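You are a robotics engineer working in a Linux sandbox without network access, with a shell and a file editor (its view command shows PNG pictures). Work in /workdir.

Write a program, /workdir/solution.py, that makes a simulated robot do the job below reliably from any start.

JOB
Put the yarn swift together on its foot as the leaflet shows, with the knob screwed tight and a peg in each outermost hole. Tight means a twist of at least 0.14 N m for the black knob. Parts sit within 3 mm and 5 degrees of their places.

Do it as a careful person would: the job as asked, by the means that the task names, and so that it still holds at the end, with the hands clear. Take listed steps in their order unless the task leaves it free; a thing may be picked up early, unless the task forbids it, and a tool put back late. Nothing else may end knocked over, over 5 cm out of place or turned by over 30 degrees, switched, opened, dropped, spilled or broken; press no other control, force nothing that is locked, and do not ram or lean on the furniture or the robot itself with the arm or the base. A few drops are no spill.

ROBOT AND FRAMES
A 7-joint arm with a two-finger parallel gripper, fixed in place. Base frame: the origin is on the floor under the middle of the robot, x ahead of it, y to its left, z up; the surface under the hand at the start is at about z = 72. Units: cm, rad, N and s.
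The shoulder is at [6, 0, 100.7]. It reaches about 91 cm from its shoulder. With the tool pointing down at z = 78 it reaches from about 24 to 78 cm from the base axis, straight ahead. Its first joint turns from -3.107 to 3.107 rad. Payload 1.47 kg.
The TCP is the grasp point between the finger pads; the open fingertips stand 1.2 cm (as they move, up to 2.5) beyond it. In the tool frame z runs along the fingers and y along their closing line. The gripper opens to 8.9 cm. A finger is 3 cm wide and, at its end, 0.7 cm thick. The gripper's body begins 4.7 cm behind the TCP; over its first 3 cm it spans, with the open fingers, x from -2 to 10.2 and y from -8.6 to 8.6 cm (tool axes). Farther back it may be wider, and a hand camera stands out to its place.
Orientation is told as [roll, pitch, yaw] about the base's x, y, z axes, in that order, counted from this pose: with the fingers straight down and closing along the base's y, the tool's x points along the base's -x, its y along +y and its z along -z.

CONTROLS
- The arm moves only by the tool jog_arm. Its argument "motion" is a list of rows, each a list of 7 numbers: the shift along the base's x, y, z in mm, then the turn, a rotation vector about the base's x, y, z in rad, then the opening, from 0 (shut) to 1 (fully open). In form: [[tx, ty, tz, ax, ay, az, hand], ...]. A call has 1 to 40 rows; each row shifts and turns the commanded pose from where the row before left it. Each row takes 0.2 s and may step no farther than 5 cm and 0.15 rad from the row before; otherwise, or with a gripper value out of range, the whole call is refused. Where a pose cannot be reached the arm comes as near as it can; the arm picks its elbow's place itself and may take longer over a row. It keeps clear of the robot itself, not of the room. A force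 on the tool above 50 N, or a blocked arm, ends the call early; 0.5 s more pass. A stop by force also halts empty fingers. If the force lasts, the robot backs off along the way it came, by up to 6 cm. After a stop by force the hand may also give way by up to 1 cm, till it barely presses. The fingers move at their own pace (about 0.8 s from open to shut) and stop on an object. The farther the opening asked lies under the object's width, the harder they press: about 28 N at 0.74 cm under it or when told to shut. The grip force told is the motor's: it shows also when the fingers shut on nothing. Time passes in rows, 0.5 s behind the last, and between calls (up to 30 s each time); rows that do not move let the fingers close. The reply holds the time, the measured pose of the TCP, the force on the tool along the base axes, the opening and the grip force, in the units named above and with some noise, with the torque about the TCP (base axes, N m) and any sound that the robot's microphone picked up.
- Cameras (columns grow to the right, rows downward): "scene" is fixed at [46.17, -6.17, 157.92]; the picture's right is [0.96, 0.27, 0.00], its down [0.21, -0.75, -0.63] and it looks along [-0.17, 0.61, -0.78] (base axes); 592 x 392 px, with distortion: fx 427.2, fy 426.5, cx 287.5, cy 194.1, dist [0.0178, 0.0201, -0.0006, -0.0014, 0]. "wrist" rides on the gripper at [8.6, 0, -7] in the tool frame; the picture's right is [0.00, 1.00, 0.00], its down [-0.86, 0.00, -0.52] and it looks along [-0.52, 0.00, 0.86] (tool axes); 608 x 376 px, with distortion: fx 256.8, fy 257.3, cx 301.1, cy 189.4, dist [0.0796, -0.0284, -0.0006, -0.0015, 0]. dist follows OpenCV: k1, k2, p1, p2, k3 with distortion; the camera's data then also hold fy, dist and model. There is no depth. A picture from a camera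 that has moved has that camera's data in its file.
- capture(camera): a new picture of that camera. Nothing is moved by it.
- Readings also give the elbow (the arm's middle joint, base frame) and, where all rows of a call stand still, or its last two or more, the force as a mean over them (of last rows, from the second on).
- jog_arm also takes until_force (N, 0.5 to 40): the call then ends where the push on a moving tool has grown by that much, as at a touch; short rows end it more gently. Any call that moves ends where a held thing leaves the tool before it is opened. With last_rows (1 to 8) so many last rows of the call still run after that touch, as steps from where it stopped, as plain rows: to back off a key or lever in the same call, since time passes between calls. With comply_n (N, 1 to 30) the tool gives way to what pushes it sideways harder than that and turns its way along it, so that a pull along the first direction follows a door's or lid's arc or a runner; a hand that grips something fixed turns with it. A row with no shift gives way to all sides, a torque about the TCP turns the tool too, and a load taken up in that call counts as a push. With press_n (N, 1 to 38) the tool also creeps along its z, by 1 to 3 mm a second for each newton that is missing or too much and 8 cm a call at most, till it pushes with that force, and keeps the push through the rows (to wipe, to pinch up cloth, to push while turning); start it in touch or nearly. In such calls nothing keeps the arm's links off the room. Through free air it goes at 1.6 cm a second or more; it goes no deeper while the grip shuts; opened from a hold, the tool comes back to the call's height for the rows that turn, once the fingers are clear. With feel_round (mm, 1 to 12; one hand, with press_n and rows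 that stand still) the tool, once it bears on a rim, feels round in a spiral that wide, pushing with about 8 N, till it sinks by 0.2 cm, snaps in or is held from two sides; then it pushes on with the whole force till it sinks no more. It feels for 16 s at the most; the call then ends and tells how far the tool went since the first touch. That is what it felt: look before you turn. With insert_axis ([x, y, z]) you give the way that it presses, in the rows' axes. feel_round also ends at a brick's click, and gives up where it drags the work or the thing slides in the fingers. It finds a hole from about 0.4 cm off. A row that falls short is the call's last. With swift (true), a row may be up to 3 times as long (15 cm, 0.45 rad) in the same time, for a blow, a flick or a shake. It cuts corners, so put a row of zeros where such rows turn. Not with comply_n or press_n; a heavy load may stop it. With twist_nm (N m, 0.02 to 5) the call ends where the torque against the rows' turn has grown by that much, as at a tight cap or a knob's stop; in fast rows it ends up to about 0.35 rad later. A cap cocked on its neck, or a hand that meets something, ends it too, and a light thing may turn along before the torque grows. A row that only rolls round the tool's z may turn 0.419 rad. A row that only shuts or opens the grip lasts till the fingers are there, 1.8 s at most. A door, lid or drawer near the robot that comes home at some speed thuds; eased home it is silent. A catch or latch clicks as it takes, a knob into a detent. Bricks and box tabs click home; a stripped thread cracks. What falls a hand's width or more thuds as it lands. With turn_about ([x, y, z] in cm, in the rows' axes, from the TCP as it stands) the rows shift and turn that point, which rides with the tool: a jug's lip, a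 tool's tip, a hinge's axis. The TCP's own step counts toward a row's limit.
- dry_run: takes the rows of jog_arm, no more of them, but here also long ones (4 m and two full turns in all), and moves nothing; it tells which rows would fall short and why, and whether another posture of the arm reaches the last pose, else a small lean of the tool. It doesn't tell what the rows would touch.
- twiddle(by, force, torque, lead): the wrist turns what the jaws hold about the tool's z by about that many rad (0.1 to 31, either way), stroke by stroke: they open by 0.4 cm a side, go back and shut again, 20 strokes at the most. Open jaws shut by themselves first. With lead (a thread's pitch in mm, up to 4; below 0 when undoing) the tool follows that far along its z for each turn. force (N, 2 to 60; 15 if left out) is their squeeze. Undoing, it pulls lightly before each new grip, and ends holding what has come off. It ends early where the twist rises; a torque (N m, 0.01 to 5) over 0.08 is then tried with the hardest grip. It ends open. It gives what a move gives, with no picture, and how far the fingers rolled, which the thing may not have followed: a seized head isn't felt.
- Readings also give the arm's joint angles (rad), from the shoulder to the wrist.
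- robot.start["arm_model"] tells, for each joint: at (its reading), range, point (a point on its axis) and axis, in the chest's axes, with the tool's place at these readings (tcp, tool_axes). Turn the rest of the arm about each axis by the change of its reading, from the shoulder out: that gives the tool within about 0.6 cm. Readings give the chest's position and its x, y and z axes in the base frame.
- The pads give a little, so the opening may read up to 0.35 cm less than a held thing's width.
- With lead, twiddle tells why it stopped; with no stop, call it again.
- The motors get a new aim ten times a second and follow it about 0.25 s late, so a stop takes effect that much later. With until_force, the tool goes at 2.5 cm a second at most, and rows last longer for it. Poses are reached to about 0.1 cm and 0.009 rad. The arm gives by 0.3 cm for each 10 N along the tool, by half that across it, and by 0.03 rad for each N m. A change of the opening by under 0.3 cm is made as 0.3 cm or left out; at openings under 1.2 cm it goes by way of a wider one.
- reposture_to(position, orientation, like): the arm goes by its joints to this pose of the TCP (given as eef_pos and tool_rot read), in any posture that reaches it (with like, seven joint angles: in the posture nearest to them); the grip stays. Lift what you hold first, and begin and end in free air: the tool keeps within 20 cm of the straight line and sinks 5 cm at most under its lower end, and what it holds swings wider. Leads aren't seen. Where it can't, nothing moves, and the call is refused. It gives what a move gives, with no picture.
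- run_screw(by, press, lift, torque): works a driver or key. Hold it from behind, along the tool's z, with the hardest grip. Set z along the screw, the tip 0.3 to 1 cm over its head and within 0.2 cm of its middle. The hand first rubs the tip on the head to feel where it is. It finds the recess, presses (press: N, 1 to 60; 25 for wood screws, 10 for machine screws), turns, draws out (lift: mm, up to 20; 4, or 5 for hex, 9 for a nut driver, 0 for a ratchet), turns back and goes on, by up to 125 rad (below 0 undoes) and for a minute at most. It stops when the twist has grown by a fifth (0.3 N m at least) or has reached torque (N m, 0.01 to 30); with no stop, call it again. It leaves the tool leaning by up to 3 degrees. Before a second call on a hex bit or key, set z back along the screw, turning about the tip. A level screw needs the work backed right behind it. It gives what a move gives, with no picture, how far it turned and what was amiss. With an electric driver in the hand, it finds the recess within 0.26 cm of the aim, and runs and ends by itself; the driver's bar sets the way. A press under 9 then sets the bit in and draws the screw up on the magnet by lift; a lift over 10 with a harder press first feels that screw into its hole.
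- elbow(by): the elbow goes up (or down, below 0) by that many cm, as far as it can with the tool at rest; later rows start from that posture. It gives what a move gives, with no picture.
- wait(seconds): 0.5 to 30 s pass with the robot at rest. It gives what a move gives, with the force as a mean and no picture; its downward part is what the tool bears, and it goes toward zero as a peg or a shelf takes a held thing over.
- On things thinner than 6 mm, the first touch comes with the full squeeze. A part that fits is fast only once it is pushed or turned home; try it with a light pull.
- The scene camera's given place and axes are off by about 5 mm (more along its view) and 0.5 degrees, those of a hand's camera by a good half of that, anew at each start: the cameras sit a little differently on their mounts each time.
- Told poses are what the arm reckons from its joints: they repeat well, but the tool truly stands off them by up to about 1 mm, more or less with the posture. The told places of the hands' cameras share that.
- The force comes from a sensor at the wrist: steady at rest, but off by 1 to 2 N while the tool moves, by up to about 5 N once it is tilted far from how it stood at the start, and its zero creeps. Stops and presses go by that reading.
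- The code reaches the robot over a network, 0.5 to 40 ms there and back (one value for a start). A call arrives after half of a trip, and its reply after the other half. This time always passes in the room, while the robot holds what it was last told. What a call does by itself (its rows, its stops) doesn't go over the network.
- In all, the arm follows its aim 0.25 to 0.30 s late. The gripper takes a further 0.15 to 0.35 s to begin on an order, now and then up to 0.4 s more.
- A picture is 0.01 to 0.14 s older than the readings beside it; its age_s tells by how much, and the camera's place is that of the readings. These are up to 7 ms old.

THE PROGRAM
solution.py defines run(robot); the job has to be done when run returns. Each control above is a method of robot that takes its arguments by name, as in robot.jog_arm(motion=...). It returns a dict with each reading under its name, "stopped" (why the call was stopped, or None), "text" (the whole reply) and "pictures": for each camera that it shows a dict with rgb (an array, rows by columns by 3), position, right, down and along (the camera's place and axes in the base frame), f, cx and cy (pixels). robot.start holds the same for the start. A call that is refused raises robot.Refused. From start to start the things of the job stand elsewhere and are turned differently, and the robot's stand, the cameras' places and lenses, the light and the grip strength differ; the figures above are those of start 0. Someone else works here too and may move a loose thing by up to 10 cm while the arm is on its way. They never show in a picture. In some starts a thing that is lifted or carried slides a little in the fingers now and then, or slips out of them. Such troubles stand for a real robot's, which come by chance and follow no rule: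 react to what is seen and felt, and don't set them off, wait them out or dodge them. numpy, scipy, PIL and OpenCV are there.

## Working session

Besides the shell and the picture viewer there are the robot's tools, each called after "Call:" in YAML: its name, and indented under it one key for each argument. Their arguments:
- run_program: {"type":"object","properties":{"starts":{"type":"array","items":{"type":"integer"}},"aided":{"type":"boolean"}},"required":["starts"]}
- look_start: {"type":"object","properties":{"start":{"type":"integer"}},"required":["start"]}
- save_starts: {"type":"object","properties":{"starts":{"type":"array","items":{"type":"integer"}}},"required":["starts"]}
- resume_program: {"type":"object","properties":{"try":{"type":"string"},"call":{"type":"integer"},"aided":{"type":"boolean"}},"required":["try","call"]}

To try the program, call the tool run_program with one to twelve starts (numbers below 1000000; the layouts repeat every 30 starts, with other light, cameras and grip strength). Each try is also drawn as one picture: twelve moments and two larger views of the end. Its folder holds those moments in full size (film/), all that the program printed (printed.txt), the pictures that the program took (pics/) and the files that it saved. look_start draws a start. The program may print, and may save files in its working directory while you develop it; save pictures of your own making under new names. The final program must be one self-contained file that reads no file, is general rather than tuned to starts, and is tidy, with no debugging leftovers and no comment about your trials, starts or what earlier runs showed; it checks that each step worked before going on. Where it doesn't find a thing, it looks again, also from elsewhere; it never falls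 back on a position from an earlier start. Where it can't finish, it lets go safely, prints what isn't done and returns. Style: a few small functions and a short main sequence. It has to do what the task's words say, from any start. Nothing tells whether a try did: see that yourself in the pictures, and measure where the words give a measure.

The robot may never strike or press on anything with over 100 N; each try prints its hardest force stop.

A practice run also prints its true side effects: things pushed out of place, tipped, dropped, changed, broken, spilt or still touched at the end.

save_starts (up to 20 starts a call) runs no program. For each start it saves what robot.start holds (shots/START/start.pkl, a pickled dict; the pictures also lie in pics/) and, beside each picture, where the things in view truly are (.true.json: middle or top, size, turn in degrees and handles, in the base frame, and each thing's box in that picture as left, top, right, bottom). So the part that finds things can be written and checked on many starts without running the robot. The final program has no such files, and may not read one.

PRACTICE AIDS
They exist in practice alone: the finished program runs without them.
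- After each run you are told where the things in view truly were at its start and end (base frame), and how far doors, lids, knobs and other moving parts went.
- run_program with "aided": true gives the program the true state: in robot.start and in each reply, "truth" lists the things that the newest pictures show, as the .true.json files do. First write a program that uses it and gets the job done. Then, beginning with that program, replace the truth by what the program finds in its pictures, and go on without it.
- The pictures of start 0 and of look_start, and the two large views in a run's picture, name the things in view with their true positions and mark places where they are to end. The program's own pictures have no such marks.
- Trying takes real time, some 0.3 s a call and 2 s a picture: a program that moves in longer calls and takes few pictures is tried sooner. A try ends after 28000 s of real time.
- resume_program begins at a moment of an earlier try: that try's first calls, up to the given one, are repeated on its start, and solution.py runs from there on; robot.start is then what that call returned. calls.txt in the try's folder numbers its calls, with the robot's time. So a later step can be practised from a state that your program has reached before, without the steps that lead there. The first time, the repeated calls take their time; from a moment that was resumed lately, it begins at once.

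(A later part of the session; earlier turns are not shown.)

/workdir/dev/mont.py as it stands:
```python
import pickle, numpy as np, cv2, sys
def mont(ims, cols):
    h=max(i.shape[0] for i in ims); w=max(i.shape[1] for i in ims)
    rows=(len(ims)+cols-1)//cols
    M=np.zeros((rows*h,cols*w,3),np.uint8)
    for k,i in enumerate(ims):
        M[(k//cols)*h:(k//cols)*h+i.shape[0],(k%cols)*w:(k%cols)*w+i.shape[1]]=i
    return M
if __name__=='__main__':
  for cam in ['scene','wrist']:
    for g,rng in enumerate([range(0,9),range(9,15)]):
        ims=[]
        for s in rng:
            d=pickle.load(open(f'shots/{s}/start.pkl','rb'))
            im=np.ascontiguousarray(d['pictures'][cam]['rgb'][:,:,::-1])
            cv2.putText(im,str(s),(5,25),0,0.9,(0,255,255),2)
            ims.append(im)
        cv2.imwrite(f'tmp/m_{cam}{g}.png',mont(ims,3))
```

```bash
cd /workdir && cat src/g_steps.py
```

```text
# ------------------------------------------------------------------ taking and fitting parts

IN_HAND = {"washer": [0.3, 0.3, 0.3, 0, 0, 0], "knob": [0.3, 0.3, 0.1, 0, 0, 0], "peg": [0.1, 0.05, 0.2, 0.05, 0.05, 0],
           **dict.fromkeys(ARMS, [0.5, 0.05, 0.4, 0, 0.07, 0.005])}
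PEG_AS_GRIPPED = [0.08, 0.06, 0.02, 0.03, 0.03, 0]
# Heights above its seat: where a part meets its mate, and under which it has passed every edge.
ENTRY = {"washer": 3.5, "dark": 3.0, "pale": 2.1, "knob": 1.1, "peg": TENON}
CLEAR = {"washer": 0.8, "dark": 0.6, "pale": 0.5}
PEG_STAGES = (0.55, 0.85, 1.3)
# Offsets to try, with x away from the spindle.
SEARCH = [np.zeros(3)] * 2 + [radius * heading(a) for radius, count in ((0.08, 2), (0.16, 6), (0.32, 12))
                              for a in np.linspace(0, 2 * np.pi, count, endpoint=False)]


def pick(hand, bench, part, seats=None):
    """Measure a loose part from both sides and from just above, take it and lift it off."""
    score, facing, lean = best_grip(bench, part, seats)
    if score < 0:
        raise Trouble(f"no room to take the {part.kind}")
    above = grip_at(part, facing, lean).raised(10)
    views = [look_from(hand, bench, above.nudged(np.array([0, side, 0, 0, 0, 0]))) for side in (-7, 7)]
    part.pose, share = measure(part.kind, part.pose, views, ON_TABLE[part.kind], 0.6)
    score, facing, lean = best_grip(bench, part, seats)
    if share < 0.4 or score < 0:
        raise Trouble(f"the {part.kind} is not where it was")
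    hand.opening = HOLD[part.kind][2]
    travel(hand, bench, grip_at(part, facing, lean).raised(4.5))
    if measure(part.kind, part.pose, [hand.look()], 0.1 * np.array(ON_TABLE[part.kind]), 0.3)[1] < 0.35:
        raise Trouble(f"the {part.kind} has moved")
    if hand.lower(grip_at(part, facing, lean), force=5.0, step=0.3):
        raise Trouble(f"the fingers met something at the {part.kind}")
    hand.open_to(0.0)
    if abs(hand.width - WIDTH[part.kind]) > 0.35:
        hand.open_to(HOLD[part.kind][2])
        raise Trouble(f"the fingers missed the {part.kind}")
    bench.loose.remove(part)
    hand.load = in_fingers(hand.pose, part)
    hand.as_gripped, hand.taken_from = hand.load.pose, hand.held
    hand.move(hand.pose.raised(3.0), step=1.0)


def sight_load(hand, view):
    """Measure how the part sits in the fingers, where it may have slid."""
    kind = hand.load.kind
    view = view.whole() if kind == "peg" else view
    slides = (0, -0.5, 0.5, -1, 1) if kind in ARMS else (0,)
    guesses = [hand.pose @ hand.as_gripped @ flat((slid, 0, 0)) for slid in slides] + [hand.held]
    pose, share = max((measure(kind, guess, [view], IN_HAND[kind], 0.7) for guess in guesses), key=lambda fit: round(fit[1], 1))
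    if share > 0.3:
        hand.load.pose = hand.pose.inverse() @ pose


def sight_seat(hand, bench, seat):
    """Hold the load over its seat and measure both in one picture. Returns the seat's place in the room."""
    travel(hand, bench, (bench.cross @ seat @ hand.load.pose.inverse()).raised(HOVER[hand.load.kind]))
    view = hand.look()
    sight_load(hand, view)
    sight_cross(bench, [view])
    return bench.cross @ seat


def check_peg(hand, view):
    """A peg that has slid in the fingers cannot be aimed, for the camera does not tell how low it hangs."""
    gripped = hand.pose @ hand.as_gripped
    if np.linalg.norm(measure("peg", gripped, [view.whole()], IN_HAND["peg"], 0.7)[0].at - gripped.at) > 0.28:
        raise Trouble("the peg has slid in the fingers")


def look_down_hole(hand, bench, seat):
    """A picture from where the held peg hangs over its seat, but does not cover the hole."""
    hover = (seat @ hand.load.pose.inverse()).raised(HOVER["peg"])
    travel(hand, bench, Pose(hover.at - 1.2 * heading(tool_angles(hover)[0]), hover.axes))
    return hand.look()


def centred_on_hole(view, seat):
    hole = centre_hole(view, seat.at + TENON * UP, np.eye(3))
    return Pose(hole - TENON * UP, seat.axes) if apart(hole, seat.at) < 0.5 else seat


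def sight_hole(hand, bench, seat):
    """As sight_seat, for a peg."""
    view = look_down_hole(hand, bench, bench.cross @ seat)
    check_peg(hand, view)
    pose, share = measure("peg", hand.pose @ hand.as_gripped, [view.whole()], PEG_AS_GRIPPED, 0.4)
    if share > 0.3:
        hand.load.pose = hand.pose.inverse() @ pose
    sight_cross(bench, [view], near_hub=False)
    return centred_on_hole(view, bench.cross @ seat)


def let_go(hand):
    hand.open_to(HOLD[hand.load.kind][2])


def sink(hand, goal):
    """Lower the load until it is at goal or gets no farther. Returns how high above goal it stays."""
    height = hand.held.at[2] - goal.at[2]
    for _ in range(4):
        before, touched = height, hand.lower(hand.pose.raised(-height), force=3.0)
        height = hand.held.at[2] - goal.at[2]
        if not touched or not 0.15 < height < before - 0.15:
            break
    return height


def slip_on(hand, goal):
    """Slide the washer or an arm down the spindle, which has a step in it."""
    kind = hand.load.kind
    for _ in range(3):
        height = sink(hand, goal)
        if not CLEAR[kind] < height < ENTRY[kind] - 0.5:
            return height < CLEAR[kind]
        hand.feel_round(1.5)
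    return False


def set_on_thread(hand, goal):
    for _ in range(2):
        if sink(hand, goal) < ENTRY["knob"] + 0.2 and hand.is_held():
            return True
        hand.feel_round(3.0)
    return hand.is_held()


def guide_in(hand, goal, hub):
    """Lower a peg in stages, watching the arm under it. That yields to the least push, and its swing tosses pegs out."""
    arm, level = flat(hub, bearing(goal.at - hub)), hand.look_past_peg()
    check_peg(hand, level)
    for depth in PEG_STAGES:
        hand.lower(hand.pose.raised(CROSS_TOP - depth - hand.held.at[2]), force=2.5, step=0.08)
        if depth < PEG_STAGES[-1] and sag_between(level, hand.look_past_peg(), arm) > 0.2:
            return False
    return True


def insert(hand, bench, seats):
    """Carry the load to the best of its seats and lower it in, trying round about if it misses."""
    kind, seat = hand.load.kind, best_seat(bench, hand.load, seats)[1]
    for offset in SEARCH:
        goal = (sight_hole if kind == "peg" else sight_seat)(hand, bench, seat)
        goal.at += flat(0 * UP, bench.cross.angle + bearing(seat.at)).place(offset)
        hand.bring(goal.raised(ENTRY[kind] + 0.4))
        lower_in = {"knob": set_on_thread, "peg": partial(guide_in, hub=bench.cross.at)}.get(kind, slip_on)
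        if lower_in(hand, goal):
            let_go(hand)
            return Part(kind, seat)
        hand.move(hand.pose.raised(goal.at[2] + ENTRY[kind] + 0.6 - hand.held.at[2]), step=0.1)
    raise Trouble(f"the {kind} does not find its seat")


def tighten(hand, bench):
    """Screw the knob down from straight above until the twist rises."""
    knob = Part("knob", flat(at_height(bench.cross.at, KNOB_ON_THREAD)))
    grip = grip_at(knob, tool_angles(hand.pose)[0], 0.0)
    hand.move(grip, step=0.5)
    hand.move(grip)
    for _ in range(5):
        hand.reading = hand.robot.twiddle(by=15.0, force=15.0, torque=TIGHT, lead=1.25)
        hand.opening = hand.width
        if hand.reading["stopped"]:
            break
    if "torque asked" not in (hand.reading["stopped"] or ""):
        raise Trouble("the knob does not come tight")
    if abs(grip.at[2] - hand.pose.at[2] - (KNOB_ON_THREAD - SEAT["knob"])) > 0.35:
        raise Trouble("the knob has not run down its thread")


def fit(hand, bench, kind, seats):
    """Take a part of a kind and set it in. Returns it as it should now sit."""
    part = max(of_kind(bench.loose, kind), key=lambda part: best_grip(bench, part, seats)[0])
    pick(hand, bench, part, seats)
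    part = insert(hand, bench, seats)
    if kind == "knob":
        tighten(hand, bench)
    hand.move(hand.pose.raised(4.0), step=1.0)
    return part


def cross_merit(bench, angle, knob):
    """How well a cross at this angle keeps clear of the pegs and the loose arms and lets the hand get at the knob."""
    trial = replace(bench, cross=flat(bench.cross.at, angle), fitted=[Part(kind, SEATS[kind][0]) for kind in ARMS],
                    loose=of_kind(bench.loose, "peg", "block", "knob"))
    arms = np.vstack([arm.bulk(trial.cross) for arm in trial.fitted])
    to_pegs = min([gaps(arms, peg.bulk())[0].min() for peg in of_kind(bench.loose, "peg")], default=9.0)
    to_pale = min([gaps(trial.fitted[0].bulk(trial.cross), arm.bulk())[0].min() for arm in of_kind(bench.loose, "pale")])
    farthest = apart(trial.cross.place(hole_points("cross")), SHOULDER).max()
    to_knob = best_grip(trial, knob)[0] if knob else 1.0
    return min(to_pegs / 3, to_pale / 1.5, to_knob / 0.7, 1.0) + 0.01 * to_pegs - 0.02 * (farthest - apart(bench.foot.at, SHOULDER) - 12)


def best_cross(bench, knob):
    return max((cross_merit(bench, angle, knob), angle) for angle in np.radians(np.arange(0, 180, 7.5)))


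def free_spot(bench):
    """A place on the bare table, near the foot, that stays free when the cross is on."""
    spots = [bench.cross.place(radius * heading(angle)) for radius in (11, 13, 15, 17, 19)
             for angle in np.radians([a + b for a in (45, 135, 225, 315) for b in (-12, 0, 12)])]
    spots = [at_height(spot, TABLE) for spot in spots]
    disc = np.array([radius * heading(angle) for radius in (1.5, 3, 4.5) for angle in SPINS[::3]])

    def merit(spot):
        table, seen = np.sum([view.sample(["table"], spot + disc) for view in bench.views], axis=0)
        room = gaps(Part("knob", flat(spot)).bulk(), bench.obstacles())[0].min()
        to_leaflet = -bench.leaflet.local(spot)[0]
        return 10 * table.sum() / max(seen.sum(), 1) + 0.3 * min(room, 5, to_leaflet - 6) - 0.02 * apart(spot, SHOULDER)

    return max(spots, key=merit)


def put_down(hand, bench, spot):
    """Set the load down at a pose and draw the hand back."""
    if hand.load.kind == "peg":
        view = look_down_hole(hand, bench, spot)
        sight_load(hand, view)
        spot = centred_on_hole(view, spot)
        hand.bring(spot.raised(TENON + 0.8))
    else:
        travel(hand, bench, (spot @ hand.load.pose.inverse()).raised(3.0))
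    if sink(hand, spot) > 0.8:
        hand.feel_round(3.0)
    let_go(hand)
    hand.move(hand.pose.raised(4.0), step=1.0)


def lay_out_cross(hand, bench):
    """Choose how the cross is to stand; move the knob aside if it would be in the way."""
    knob = of_kind(bench.loose, "knob")[0]
    merit, angle = best_cross(bench, knob)
    if merit < 0.8:
        bench.cross = flat(bench.cross.at, best_cross(bench, None)[1])
        pick(hand, bench, knob)
        put_down(hand, bench, Pose(free_spot(bench), hand.held.axes))
        survey(hand, bench)
    else:
        bench.cross = flat(bench.cross.at, angle)


def spun(point):
    return [flat(point, angle) for angle in SPINS]


SEATS = {"washer": spun((SEAT["washer"] - SEAT["dark"]) * UP), "knob": spun((SEAT["knob"] - SEAT["dark"]) * UP),
         "dark": [flat(0 * UP, angle) for angle in (0, np.pi)], "pale": [flat(0 * UP, angle) for angle in (np.pi / 2, -np.pi / 2)]}


def next_hole(bench):
    """An empty outermost hole: opposite a lone peg, so that the cross stays level, and the one by the block last."""
    holes = [HOLES[-1] * heading(k * np.pi / 2) + (SEAT["peg"] - SEAT["dark"]) * UP for k in range(4)]
    block = np.mean([peg.pose.at for peg in of_kind(bench.loose, "peg")], axis=0)
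    last = np.argmin(apart(bench.cross.place(holes), block))
    filled = [any(apart(hole, peg.pose.at) < 1 for peg in of_kind(bench.fitted, "peg")) for hole in holes]
    empty = [k for k in (last + np.array([1, 3, 2, 0])) % 4 if not filled[k]]
    return holes[max(empty, key=lambda k: filled[(k + 2) % 4])]


def fit_all(hand, bench, kind):
    """Fit the parts of a kind until the pictures show them seated; after trouble, look over the table and try again."""
    for _ in range(4 * KIT[kind] + 4):
        part = None
        try:
            part = fit(hand, bench, kind, spun(next_hole(bench)) if kind == "peg" else SEATS[kind])
        except Trouble as trouble:
            print(f"{trouble}; looking again")
            if hand.load:
                put_down(hand, bench, hand.taken_from)
        survey(hand, bench, part)
        if len(of_kind(bench.fitted, kind)) == KIT[kind]:
            return
    raise Trouble(f"the {kind} is not fitted")


def run(robot):
    hand = Hand(robot)
    try:
        bench = get_bearings(hand)
        survey(hand, bench)
        for kind in KIT:
            if kind == "dark":
                lay_out_cross(hand, bench)
            fit_all(hand, bench, kind)
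        print("done")
    except Trouble as trouble:
        print("Not done:", trouble)
```

```bash
cd /workdir && cat dev/hook.py dev/lib.py dev/ed.py dev/l.sh; ls runs | tr '\n' ' '; df -h . | tail -1; nproc
```

```text
# ---- practice only: logging
import pickle as _pk, time as _tm, traceback as _tb
_LOG = open('log.txt', 'w'); _PICS = []; _S = {'truth': {}, 'n': 0}
np.set_printoptions(suppress=True, linewidth=220, precision=2)
def _log(*a): print(*a, file=_LOG, flush=True)
class _Rec:
    def __init__(s, r): s.r = r; s.start = r.start; s.Refused = r.Refused; s.last = r.start
    def __getattr__(s, name):
        def call(**k):
            r = getattr(s.r, name)(**k); _S['n'] += 1
            if name == 'capture':
                p = r['pictures'][k['camera']]; h = _S.get('hand')
                _PICS.append(dict(pic={**p, 'rgb': cv2.imencode('.png', p['rgb'])[1]}, reading={a: b for a, b in s.last.items() if a not in ('pictures', 'text')}, truth=r.get('truth'), n=_S['n'], mount=h.mount.copy(),
                                  load=None if h.load is None else (h.load.kind, h.load.pose.at.copy(), h.load.pose.axes.copy())))
                _S['truth'] = r.get('truth') or []
                _log(f"  [{_S['n']}] pic {len(_PICS) - 1}", s.last['eef_pos'], s.last['tool_rot'])
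            else:
                s.last = r; extra = [l for l in r['text'].split('\n') if l.startswith('heard')]
                if r['stopped'] or extra or name != 'jog_arm' or k.get('until_force') or k.get('press_n'):
                    _log(f"  [{_S['n']}] {name} t={r['clock']}", r['eef_pos'], 'F', r['contact_force'], 'w', r['gripper_width'], (r['stopped'] or '').replace('the force on the tool changed by as much as was asked', 'TOUCH').split('; the commanded')[0][:110], extra or '', r.get('fingers rolled', ''), r.get('the tool went since the first touch', ''))
            return r
        return call
_NAME = {'washer': 'brass washer', 'knob': 'black knob', 'dark': 'dark swift arm', 'pale': 'pale swift arm', 'peg': 'swift peg', 'cross': 'dark swift arm'}
_MID = {'washer': .25, 'knob': 1.0, 'dark': .9, 'pale': .9, 'peg': 5.0, 'cross': .9}
def _vs(kind, pose):
    T = [t for t in _S['truth'] if t['name'] == _NAME.get(kind) and 'yaw' in t]
    if not T: return ''
    c = pose.place([0, 0, _MID[kind]]); t = min(T, key=lambda t: np.linalg.norm(c - t['centre']))
    a = '' if kind in SHAPE else f" dyaw {np.degrees(wrapped(pose.angle - np.radians(t['yaw'] + 90), np.pi)):.1f}"
    return f"| err {c - t['centre']}{a} truetilt {t['tilt']}"
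def _wrap(name, show):
    f = globals()[name]
    def g(*a, **k):
        if show is None: _log(name, *[x for x in a if isinstance(x, str)], *[x.kind for x in a if isinstance(x, Part)])
        r = f(*a, **k)
        if show and not (name == 'measure' and _S.get('quiet')): _log('   ', name, show(r, *a, **k))
        return r
    globals()[name] = g
_wrap('measure', lambda r, kind, pose, views, *a: f"{kind} {r[0].at} ang {np.degrees(r[0].angle):.1f} tilt {np.degrees(r[0].tilt):.1f} moved {r[0].at - pose.at} share {r[1]:.2f} views {len(views)} {_vs(kind, r[0])}")
_wrap('calibrate', lambda r, *a: r)
_wrap('best_cross', lambda r, *a: np.round(r, 2))
_wrap('find_cross', lambda r, *a: np.degrees(r))
_wrap('is_seated', lambda r, *a: r)
for _n in ('survey', 'pick', 'insert', 'tighten', 'put_down'): _wrap(_n, None)
_sight = sight
def sight(kind, *a):
    _S['quiet'] = True; r = _sight(kind, *a); _S['quiet'] = False
    _log('    sight', kind, *[f"{p.pose.at} {_vs(kind, p.pose)[5:].split('truetilt')[0]};" for p in r]); return r
_init = Hand.__init__
def _hinit(s, r): _init(s, r); _S['hand'] = s
Hand.__init__ = _hinit
_lg = let_go
def let_go(hand): _log('    let_go', hand.load.kind, hand.held.at, 'F', hand.reading['contact_force']); _lg(hand)
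_di = guide_in
def guide_in(hand, goal, hub):
    look = hand.look_past_peg
    def spy():
        v = look(); T = [t for t in _S['truth'] if 'yaw' in t]
        _log('      peg at', hand.held.at - goal.at, 'face', round(np.degrees(wrapped(tool_angles(hand.pose)[0] - bearing(goal.at - hub)))), 'arms', [t['foot_top_z'] for t in T if 'arm' in t['name']], 'pegs', [(t['centre'][2], t['tilt']) for t in T if t['name'] == 'swift peg' and t['centre'][2] != 77.5]); return v
    hand.look_past_peg = spy; r = _di(hand, goal, hub); del hand.look_past_peg; _log('    drop_in', r); return r
_wrap('sag_between', lambda r, *a: f'{r:.2f}')
_wrap('centred_on_hole', lambda r, view, seat: f'{r.at} shift {r.at - seat.at} {r is seat}')
_wrap('sight_hole', lambda r, hand, bench, seat: f"{r.at} shift {r.at - (bench.cross @ seat).at}")
_wrap('sight_seat', lambda r, hand, bench, seat: f"{r.at} shift {r.at - (bench.cross @ seat).at}")
_fa = fit_all
def fit_all(hand, bench, kind): _pk.dump((hand.mount, _dump(bench)), open(f"state_{kind}.pkl", 'wb')); _log('STATE', kind, _S['n']); _fa(hand, bench, kind)
def _dump(b): d = lambda p: (p.at, p.axes); return d(b.foot), d(b.cross), d(b.leaflet), [(p.kind, d(p.pose)) for p in b.loose], [(p.kind, d(p.pose)) for p in b.fitted]
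def _load(robot, path):
    hand = Hand(robot); hand.mount, s = _pk.load(open(path, 'rb'))
    return hand, Bench(*[Pose(*x) for x in s[:3]], *[[Part(k, Pose(*x)) for k, x in l] for l in s[3:]])
_run = run; _print = print
def print(*a, **k):
    _print(*a, **k)
    if 'file' not in k: _log('PRINT', *a)
def run(robot):
    t0 = _tm.time()
    try: _run(_Rec(robot))
    except Exception: _log(_tb.format_exc()); raise
    finally:
        _pk.dump(_PICS, open('pics.pkl', 'wb')); _log('real', round(_tm.time() - t0), 'cpu', round(_tm.process_time()), 'calls', _S['n'], 'pics', len(_PICS))
import glob, pickle, time, sys
exec(''.join(open(f).read() for f in sorted(glob.glob('/workdir/src/*.py'))))
sys.path.insert(0,'/workdir/dev')
from mont import mont
np.set_printoptions(suppress=True,linewidth=220,precision=2)
def tool_of(l): return Pose(np.array(l['eef_pos']),Rotation.from_euler('xyz',l['tool_rot']).as_matrix()@np.diag([-1.,1,-1]))
def mkview(r,l,mount=np.zeros(6),leaf=None):
    v=View(r['pictures']['wrist'],mount)
    for b in finger_boxes(l['gripper_width']): v.hide(tool_of(l).place(list(product(*b))))
    if leaf is not None: v.hide(leaflet_corners(leaf))
    return v
def rundir(a): return sorted(glob.glob(f'/workdir/runs/{a}*'))[-1] if not a.startswith('runs') else a
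def pics(run):
    P=pickle.load(open(rundir(run)+'/pics.pkl','rb'))
    for p in P: p['pic']['rgb']=cv2.imdecode(p['pic']['rgb'],1)
    return P
def pv(p,leaf=None): return mkview({'pictures':{'wrist':p['pic']}},p['reading'],p['mount'],leaf)
def held(p): return tool_of(p['reading'])@Pose(*p['load'][1:])
def bgr(p,name='',draw=None):
    im=np.ascontiguousarray(p['pic']['rgb'][:,:,::-1])
    if draw: draw(im)
    im=np.ascontiguousarray(im[::-1,::-1]); cv2.putText(im,str(name),(5,366),0,0.6,(0,255,255),1); return im
def sub(f, a, b):
    f = '/workdir/src/' + f if not f.startswith('dev') else '/workdir/' + f
    import glob; f = glob.glob(f + '*')[0]
    s = open(f).read(); assert s.count(a) == 1, (f, a, s.count(a)); open(f, 'w').write(s.replace(a, b))
#!/bin/bash
# dev/l.sh RUN FROM-PATTERN [lines]
sed -n "/$2/,\$p" /workdir/runs/$1/log.txt | grep -v 'measure foot\|find_cross' | sed 's/stopped in row [0-9]*: //; s/  */ /g; s/jog_arm //' | cut -c1-${W:-170} | head -${3:-60}
002_start1 003_start6 004_start6 005_start6 006_start0 006_start14 006_start3 007_start1 007_start12 007_start13 007_start4 007_start5 007_start8 007_start9 008_start9 009_start9 010_start9 011_start9 012_start9 013_start9 014_start9 015_start9 016_start9 017_start9 018_start9 019_start9 020_start9 021_start9 022_start9 023_start9 024_start9 025_start0 025_start1 025_start10 025_start11 025_start12 025_start2 025_start3 025_start4 025_start5 025_start6 025_start7 025_start8 026_start0 027_start11 028_start0 029_start0 030_start0 031_start0 032_start0 033_start0 033_start1 033_start10 033_start11 033_start12 033_start13 033_start2 033_start3 033_start6 033_start8 034_start0 035_start10 035_start11 035_start14 035_start2 035_start34 035_start35 035_start37 035_start39 036_start0 037_start10 037_start12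 037_start2 037_start35 037_start39 037_start6 038_start0 /dev/vda        252G  4.7G   77G   6% /
2
```

```bash
cd /workdir && grep -H -i "slipped\|not where\|has moved\|met something\|missed\|did not get\|not found\|Not done" runs/03[357]_start*/printed.txt | sed 's/runs\///; s/\/printed.txt//' | head -40
```

```text
033_start1:a part slipped out of the fingers; looking again
033_start10:Not done: not found: peg
033_start11:a part slipped out of the fingers; looking again
033_start11:Not done: not found: peg
033_start12:the pale is not where it was; looking again
033_start13:a part slipped out of the fingers; looking again
033_start2:Not done: not found: peg
035_start14:a part slipped out of the fingers; looking again
035_start14:a part slipped out of the fingers; looking again
035_start35:a part slipped out of the fingers; looking again
035_start35:a part slipped out of the fingers; looking again
035_start35:Not done: not found: peg
035_start39:Not done: not found: peg
```

```bash
cd /workdir && for r in 025_start* 033_start1 033_start11 033_start13 035_start14 035_start35; do for d in runs/$r; do awk -v r=$(basename $d) '/^pick/{k=$2; n++} /slipped out/{print r, k, "pick#" n}' $d/log.txt; done; done; grep -B6 -A3 "slipped out" runs/033_start11/log.txt | cut -c1-220
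```

```text
025_start6 pale pick#3
033_start1 pale pick#4
033_start11 washer pick#1
033_start13 pale pick#3
035_start14 washer pick#1
035_start14 pale pick#4
035_start35 washer pick#1
035_start35 washer pick#2
    measure washer [39.21 28.57 73.21] ang 0.0 tilt 0.0 moved [-0.    0.04  0.06] share 0.99 views 2 | err [ 0.01 -0.03  0.06] truetilt 0
  [25] pic 11 [39.18, 28.55, 80.15] [0.0, 0.0, -2.438]
    measure washer [39.22 28.57 73.2 ] ang 0.0 tilt 0.0 moved [ 0.01  0.   -0.01] share 1.00 views 1 | err [ 0.02 -0.03  0.05] truetilt 0
  [26] jog_arm t=60.2 [39.2, 28.59, 75.64] F [-0.1, 0.1, 0.2] w 4.79    
insert
  [29] jog_arm t=65.0 [38.27, 31.38, 84.67] F [-0.2, 0.1, -0.1] w 0.0 stopped in row 4: the held thing left the tool   
PRINT a part slipped out of the fingers; looking again
survey
  [31] pic 12 [17.12, 55.33, 106.02] [0.0, -0.003, -0.776]
  [33] pic 13 [33.55, 47.67, 106.0] [-0.001, 0.118, -2.351]
```

```bash
cd /workdir && grep -n "heard\|left the tool\|PRINT\|^pick\|drop_in\|is_seated" runs/033_start11/log.txt | cut -c1-200 | tail -30; echo; grep -c "" runs/033_start11/calls.txt; grep -H "left the tool" runs/0[23]*/log.txt | cut -c1-140
```

```text
21:pick washer
29:  [29] jog_arm t=65.0 [38.27, 31.38, 84.67] F [-0.2, 0.1, -0.1] w 0.0 stopped in row 4: the held thing left the tool   
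30:PRINT a part slipped out of the fingers; looking again
40:pick washer
60:    is_seated True
67:pick dark
94:    is_seated True
99:pick pale
142:    is_seated True
146:pick knob
177:    is_seated True
180:pick peg
208:    drop_in True
218:    is_seated False
227:    is_seated False
236:    is_seated False
245:    is_seated True
247:pick peg
275:    drop_in True
285:    is_seated False
287:    is_seated True
296:    is_seated True
305:    is_seated True
314:    is_seated True
316:PRINT Not done: not found: peg

248
runs/025_start6/log.txt:  [79] jog_arm t=182.1 [21.02, 61.04, 84.66] F [0.3, 0.2, -0.4] w 0.0 stopped in row 4: the held thing left the tool
runs/033_start1/log.txt:  [100] jog_arm t=239.2 [18.22, 68.92, 85.06] F [-0.2, -0.1, 0.0] w 0.0 stopped in row 8: the held thing left the to
runs/033_start11/log.txt:  [29] jog_arm t=65.0 [38.27, 31.38, 84.67] F [-0.2, 0.1, -0.1] w 0.0 stopped in row 4: the held thing left the too
runs/033_start13/log.txt:  [81] jog_arm t=181.7 [20.87, 53.78, 84.73] F [0.1, -0.5, -0.4] w 0.0 stopped in row 4: the held thing left the to
runs/035_start14/log.txt:  [28] jog_arm t=64.9 [58.28, 22.73, 78.63] F [-0.3, 0.0, -0.2] w 0.0 stopped in row 5: the held thing left the too
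runs/035_start14/log.txt:  [91] jog_arm t=210.7 [31.12, 60.5, 77.73] F [0.0, 0.1, -0.6] w 0.0 stopped in row 5: the held thing left the tool
runs/035_start35/log.txt:  [29] jog_arm t=67.5 [49.12, 33.63, 84.55] F [-0.1, 0.0, -0.5] w 0.0 stopped in row 5: the held thing left the too
runs/035_start35/log.txt:  [44] jog_arm t=103.3 [50.13, 30.17, 78.67] F [-0.4, 0.3, -0.2] w 0.0 stopped in row 6: the held thing left the to
```

```bash
cd /workdir && sed -n 196,316p runs/033_start11/log.txt | grep -v "measure foot\|find_cross\|\] pic" | cut -c1-250 | head -70
```

```text
  [169] jog_arm t=519.4 [45.75, 55.52, 89.05] F [0.1, -0.1, -0.8] w 1.67    
      peg at [-0.03 -0.01  0.94] face 10 arms [[77.7, 79.5], [77.7, 79.5]] pegs [(84.0, 0)]
    measure pale [34.2  44.16 77.7 ] ang 44.7 tilt 0.2 moved [0. 0. 0.] share 0.51 views 1 | err [-0.1  -0.05 -0.  ] truetilt 0
  [171] jog_arm t=521.8 [45.75, 55.54, 88.68] F [0.0, 0.4, -0.6] w 1.67    
      peg at [-0.03  0.01  0.57] face 10 arms [[77.7, 79.5], [77.7, 79.5]] pegs [(83.6, 0)]
    measure pale [34.2  44.16 77.7 ] ang 44.8 tilt 0.4 moved [0. 0. 0.] share 0.53 views 1 | err [-0.1  -0.14 -0.  ] truetilt 0
  [173] jog_arm t=524.2 [45.77, 55.55, 88.37] F [0.2, 0.2, -0.7] w 1.67    
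      peg at [-0.01  0.02  0.26] face 10 arms [[77.7, 79.5], [77.7, 79.5]] pegs [(83.3, 0)]
    measure pale [34.2  44.16 77.7 ] ang 44.8 tilt 0.4 moved [0. 0. 0.] share 0.54 views 1 | err [-0.1  -0.14 -0.  ] truetilt 0
    drop_in True
    let_go peg [45.78 55.67 78.26] F [0.2, 0.2, -0.7]
survey peg
    measure cross [34.27 44.2  77.7 ] ang 134.6 tilt 0.0 moved [0.05 0.05 0.  ] share 0.77 views 3 | err [-0.03 -0.    0.  ] truetilt 0
    measure peg [45.82 55.59 78.1 ] ang -125.4 tilt 0.1 moved [0.01 0.02 0.1 ] share 0.30 views 3 | err [ 0.03 -0.1   0.1 ] truetilt 0
    is_seated False
    sight peg [47.36 38.97 72.5 ]  [-0.04 -0.03  0.  ] ; [49.98 36.21 72.5 ]  [-0.02 -0.09  0.  ] ; [50.11 41.59 72.5 ]  [ 0.01 -0.01  0.  ] ;
    measure cross [34.26 44.19 77.7 ] ang 134.6 tilt 0.0 moved [0.05 0.05 0.  ] share 0.75 views 3 | err [-0.04 -0.01  0.  ] truetilt 0
    measure peg [45.81 55.6  78.06] ang -125.4 tilt 0.1 moved [0.01 0.03 0.06] share 0.35 views 3 | err [ 0.01 -0.09  0.06] truetilt 0
    is_seated False
    sight peg [47.37 38.96 72.5 ]  [-0.03 -0.04  0.  ] ; [49.99 36.18 72.5 ]  [-0.01 -0.12  0.  ] ; [50.12 41.57 72.5 ]  [ 0.02 -0.03  0.  ] ;
    measure cross [34.25 44.19 77.7 ] ang 134.6 tilt 0.0 moved [0.05 0.07 0.  ] share 0.78 views 3 | err [-0.05 -0.01  0.  ] truetilt 0
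    measure peg [45.79 55.57 78.  ] ang -125.4 tilt 0.0 moved [0. 0. 0.] share 0.00 views 3 | err [-0.01 -0.13  0.  ] truetilt 0
    is_seated False
    sight peg [47.35 38.95 72.5 ]  [-0.05 -0.05  0.  ] ; [49.97 36.2  72.5 ]  [-0.03 -0.1   0.  ] ; [50.11 41.59 72.5 ]  [ 0.01 -0.01  0.  ] ;
    measure cross [34.25 44.2  77.7 ] ang 134.6 tilt 0.0 moved [0.05 0.05 0.  ] share 0.76 views 3 | err [-0.05 -0.    0.  ] truetilt 0
    measure peg [45.78 55.6  77.97] ang -125.4 tilt 0.3 moved [ 0.    0.03 -0.03] share 0.75 views 3 | err [-0.01 -0.07 -0.03] truetilt 0
    is_seated True
    sight peg [47.36 38.96 72.5 ]  [-0.04 -0.04  0.  ] ; [50.1  41.61 72.5 ]  [-0.    0.01  0.  ] ; [49.96 36.22 72.5 ]  [-0.04 -0.08  0.  ] ;
pick peg
    measure peg [50.07 41.62 72.5 ] ang 0.0 tilt 0.0 moved [-0.02  0.    0.  ] share 0.88 views 2 | err [-0.03  0.02  0.  ] truetilt 0
    measure peg [50.08 41.61 72.5 ] ang 0.0 tilt 0.0 moved [ 0.01 -0.    0.  ] share 0.87 views 1 | err [-0.02  0.01  0.  ] truetilt 0
  [207] jog_arm t=605.6 [50.06, 41.61, 82.59] F [0.1, 0.3, -0.5] w 2.79    
insert
    measure peg [22.23 31.77 81.97] ang -115.2 tilt 0.7 moved [-0.02  0.07 -0.01] share 0.90 views 1 | err [-0.1   0.03 -0.03] truetilt 0
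    measure peg [22.23 31.77 81.97] ang -115.2 tilt 0.7 moved [-0.02  0.07 -0.01] share 0.90 views 1 | err [-0.1   0.03 -0.03] truetilt 0
    measure cross [34.27 44.23 77.7 ] ang 134.7 tilt 0.0 moved [0.07 0.07 0.  ] share 0.98 views 1 | err [-0.03  0.03  0.  ] truetilt 0
    sight_seat [22.74 32.84 78.  ] shift [-0.02  0.01  0.  ]
      peg at [-0.02  0.05  1.87] face -160 arms [[77.7, 79.5], [77.7, 79.5]] pegs [(83.0, 0), (84.9, 0)]
    measure pale [34.26 44.23 77.7 ] ang -135.3 tilt 0.1 moved [0.06 0.06 0.  ] share 0.96 views 1 | err [-0.04 -0.07 -0.  ] truetilt 0
  [217] jog_arm t=621.4 [22.8, 32.86, 89.16] F [0.1, 0.2, -0.8] w 1.73    
      peg at [-0.    0.04  1.06] face -160 arms [[77.7, 79.5], [77.7, 79.5]] pegs [(83.0, 0), (84.1, 0)]
    measure pale [34.26 44.23 77.7 ] ang -135.2 tilt 0.0 moved [0. 0. 0.] share 0.96 views 1 | err [-0.04 -0.07 -0.  ] truetilt 0
  [219] jog_arm t=624.0 [22.8, 32.83, 88.69] F [0.1, 0.6, -0.6] w 1.73    
      peg at [-0.    0.01  0.59] face -160 arms [[77.7, 79.5], [77.7, 79.5]] pegs [(83.0, 0), (83.6, 0)]
    measure pale [34.26 44.23 77.7 ] ang -135.2 tilt 0.3 moved [0. 0. 0.] share 0.96 views 1 | err [-0.03 -0.07 -0.  ] truetilt 0
  [221] jog_arm t=626.4 [22.82, 32.87, 88.26] F [0.0, 0.3, -0.6] w 1.73    
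      peg at [0.02 0.05 0.16] face -160 arms [[77.7, 79.5], [77.7, 79.5]] pegs [(83.0, 0), (83.2, 1)]
    measure pale [34.26 44.23 77.7 ] ang -135.2 tilt 0.0 moved [0. 0. 0.] share 0.96 views 1 | err [-0.04 -0.07 -0.  ] truetilt 0
    drop_in True
    let_go peg [22.76 32.89 78.16] F [0.0, 0.3, -0.6]
survey peg
    measure cross [34.24 44.2  77.7 ] ang 134.6 tilt 0.0 moved [0.05 0.06 0.  ] share 0.73 views 3 | err [-0.06  0.    0.  ] truetilt 0
    measure peg [45.78 55.61 78.09] ang -125.4 tilt 0.1 moved [0.01 0.03 0.09] share 0.35 views 3 | err [-0.01 -0.09  0.09] truetilt 0
    is_seated False
    measure peg [22.75 32.84 78.03] ang -115.4 tilt 0.0 moved [0.04 0.01 0.03] share 0.89 views 3 | err [-0.05 -0.07  0.03] truetilt 0
    is_seated True
    sight peg [47.36 38.96 72.5 ]  [-0.04 -0.04  0.  ] ; [49.98 36.22 72.5 ]  [-0.02 -0.08  0.  ] ;
    measure cross [34.26 44.19 77.7 ] ang 134.6 tilt 0.0 moved [0.05 0.06 0.  ] share 0.75 views 3 | err [-0.04 -0.01  0.  ] truetilt 0
    measure peg [22.76 32.83 78.04] ang -115.4 tilt 0.2 moved [0.04 0.01 0.04] share 0.91 views 3 | err [-0.03 -0.08  0.04] truetilt 0
    is_seated True
    sight peg [47.36 38.95 72.5 ]  [-0.04 -0.05  0.  ] ; [49.98 36.2  72.5 ]  [-0.02 -0.1   0.  ] ;
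    measure cross [34.25 44.19 77.7 ] ang 134.6 tilt 0.0 moved [0.06 0.07 0.  ] share 0.71 views 3 | err [-0.05 -0.01  0.  ] truetilt 0
    measure peg [22.76 32.82 78.03] ang -115.4 tilt 0.3 moved [0.05 0.   0.03] share 0.92 views 3 | err [-0.03 -0.1   0.03] truetilt 0
    is_seated True
    sight peg [47.34 38.94 72.5 ]  [-0.06 -0.06  0.  ] ; [49.98 36.18 72.5 ]  [-0.02 -0.12  0.  ] ;
    measure cross [34.25 44.19 77.7 ] ang 134.6 tilt 0.0 moved [0.05 0.04 0.  ] share 0.75 views 3 | err [-0.05 -0.01  0.  ] truetilt 0
    measure peg [22.76 32.83 78.05] ang -115.4 tilt 0.1 moved [0.04 0.02 0.05] share 0.95 views 3 | err [-0.04 -0.07  0.05] truetilt 0
    is_seated True
    sight peg [47.37 38.95 72.5 ]  [-0.03 -0.05  0.  ] ; [49.99 36.2  72.5 ]  [-0.01 -0.1   0.  ] ;
PRINT Not done: not found: peg
```

```bash
cd /workdir && grep -h "best_cross" runs/03[357]_start*/log.txt | tr -s ' ' | tr '\n' ';'; echo; for d in runs/03[357]_start*; do echo -n "$(basename $d):$(grep -c '^put_down' $d/log.txt) "; done
```

```text
 best_cross [1.09 1.83]; best_cross [0.79 3.01]; best_cross [1.08 1.83]; best_cross [0.56 0.39]; best_cross [1.04 1.83]; best_cross [0.95 2.36]; best_cross [1.04 1.7 ]; best_cross [0.97 2.09]; best_cross [1.06 0.39]; best_cross [0.99 0.52]; best_cross [0.96 2.36]; best_cross [1.05 1.96]; best_cross [0.56 0.39]; best_cross [1.04 0.26]; best_cross [0.95 0.79]; best_cross [1.02 2.09]; best_cross [1.06 1.96]; best_cross [0.96 2.23]; best_cross [1.04 1.7 ]; best_cross [1. 2.09]; best_cross [1.03 1.7 ]; best_cross [0.57 1.96]; best_cross [1.04 1.83]; best_cross [1.04 1.7 ]; best_cross [1.06 1.96]; best_cross [1.04 0.13]; best_cross [1.03 1.7 ]; best_cross [0.96 2.36];
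033_start0:0 033_start1:1 033_start10:1 033_start11:0 033_start12:0 033_start13:0 033_start2:0 033_start3:0 033_start6:0 033_start8:0 035_start10:1 035_start11:0 035_start14:0 035_start2:0 035_start34:0 035_start35:0 035_start37:0 035_start39:0 037_start10:1 037_start12:0 037_start2:0 037_start35:1 037_start39:0 037_start6:0 
```

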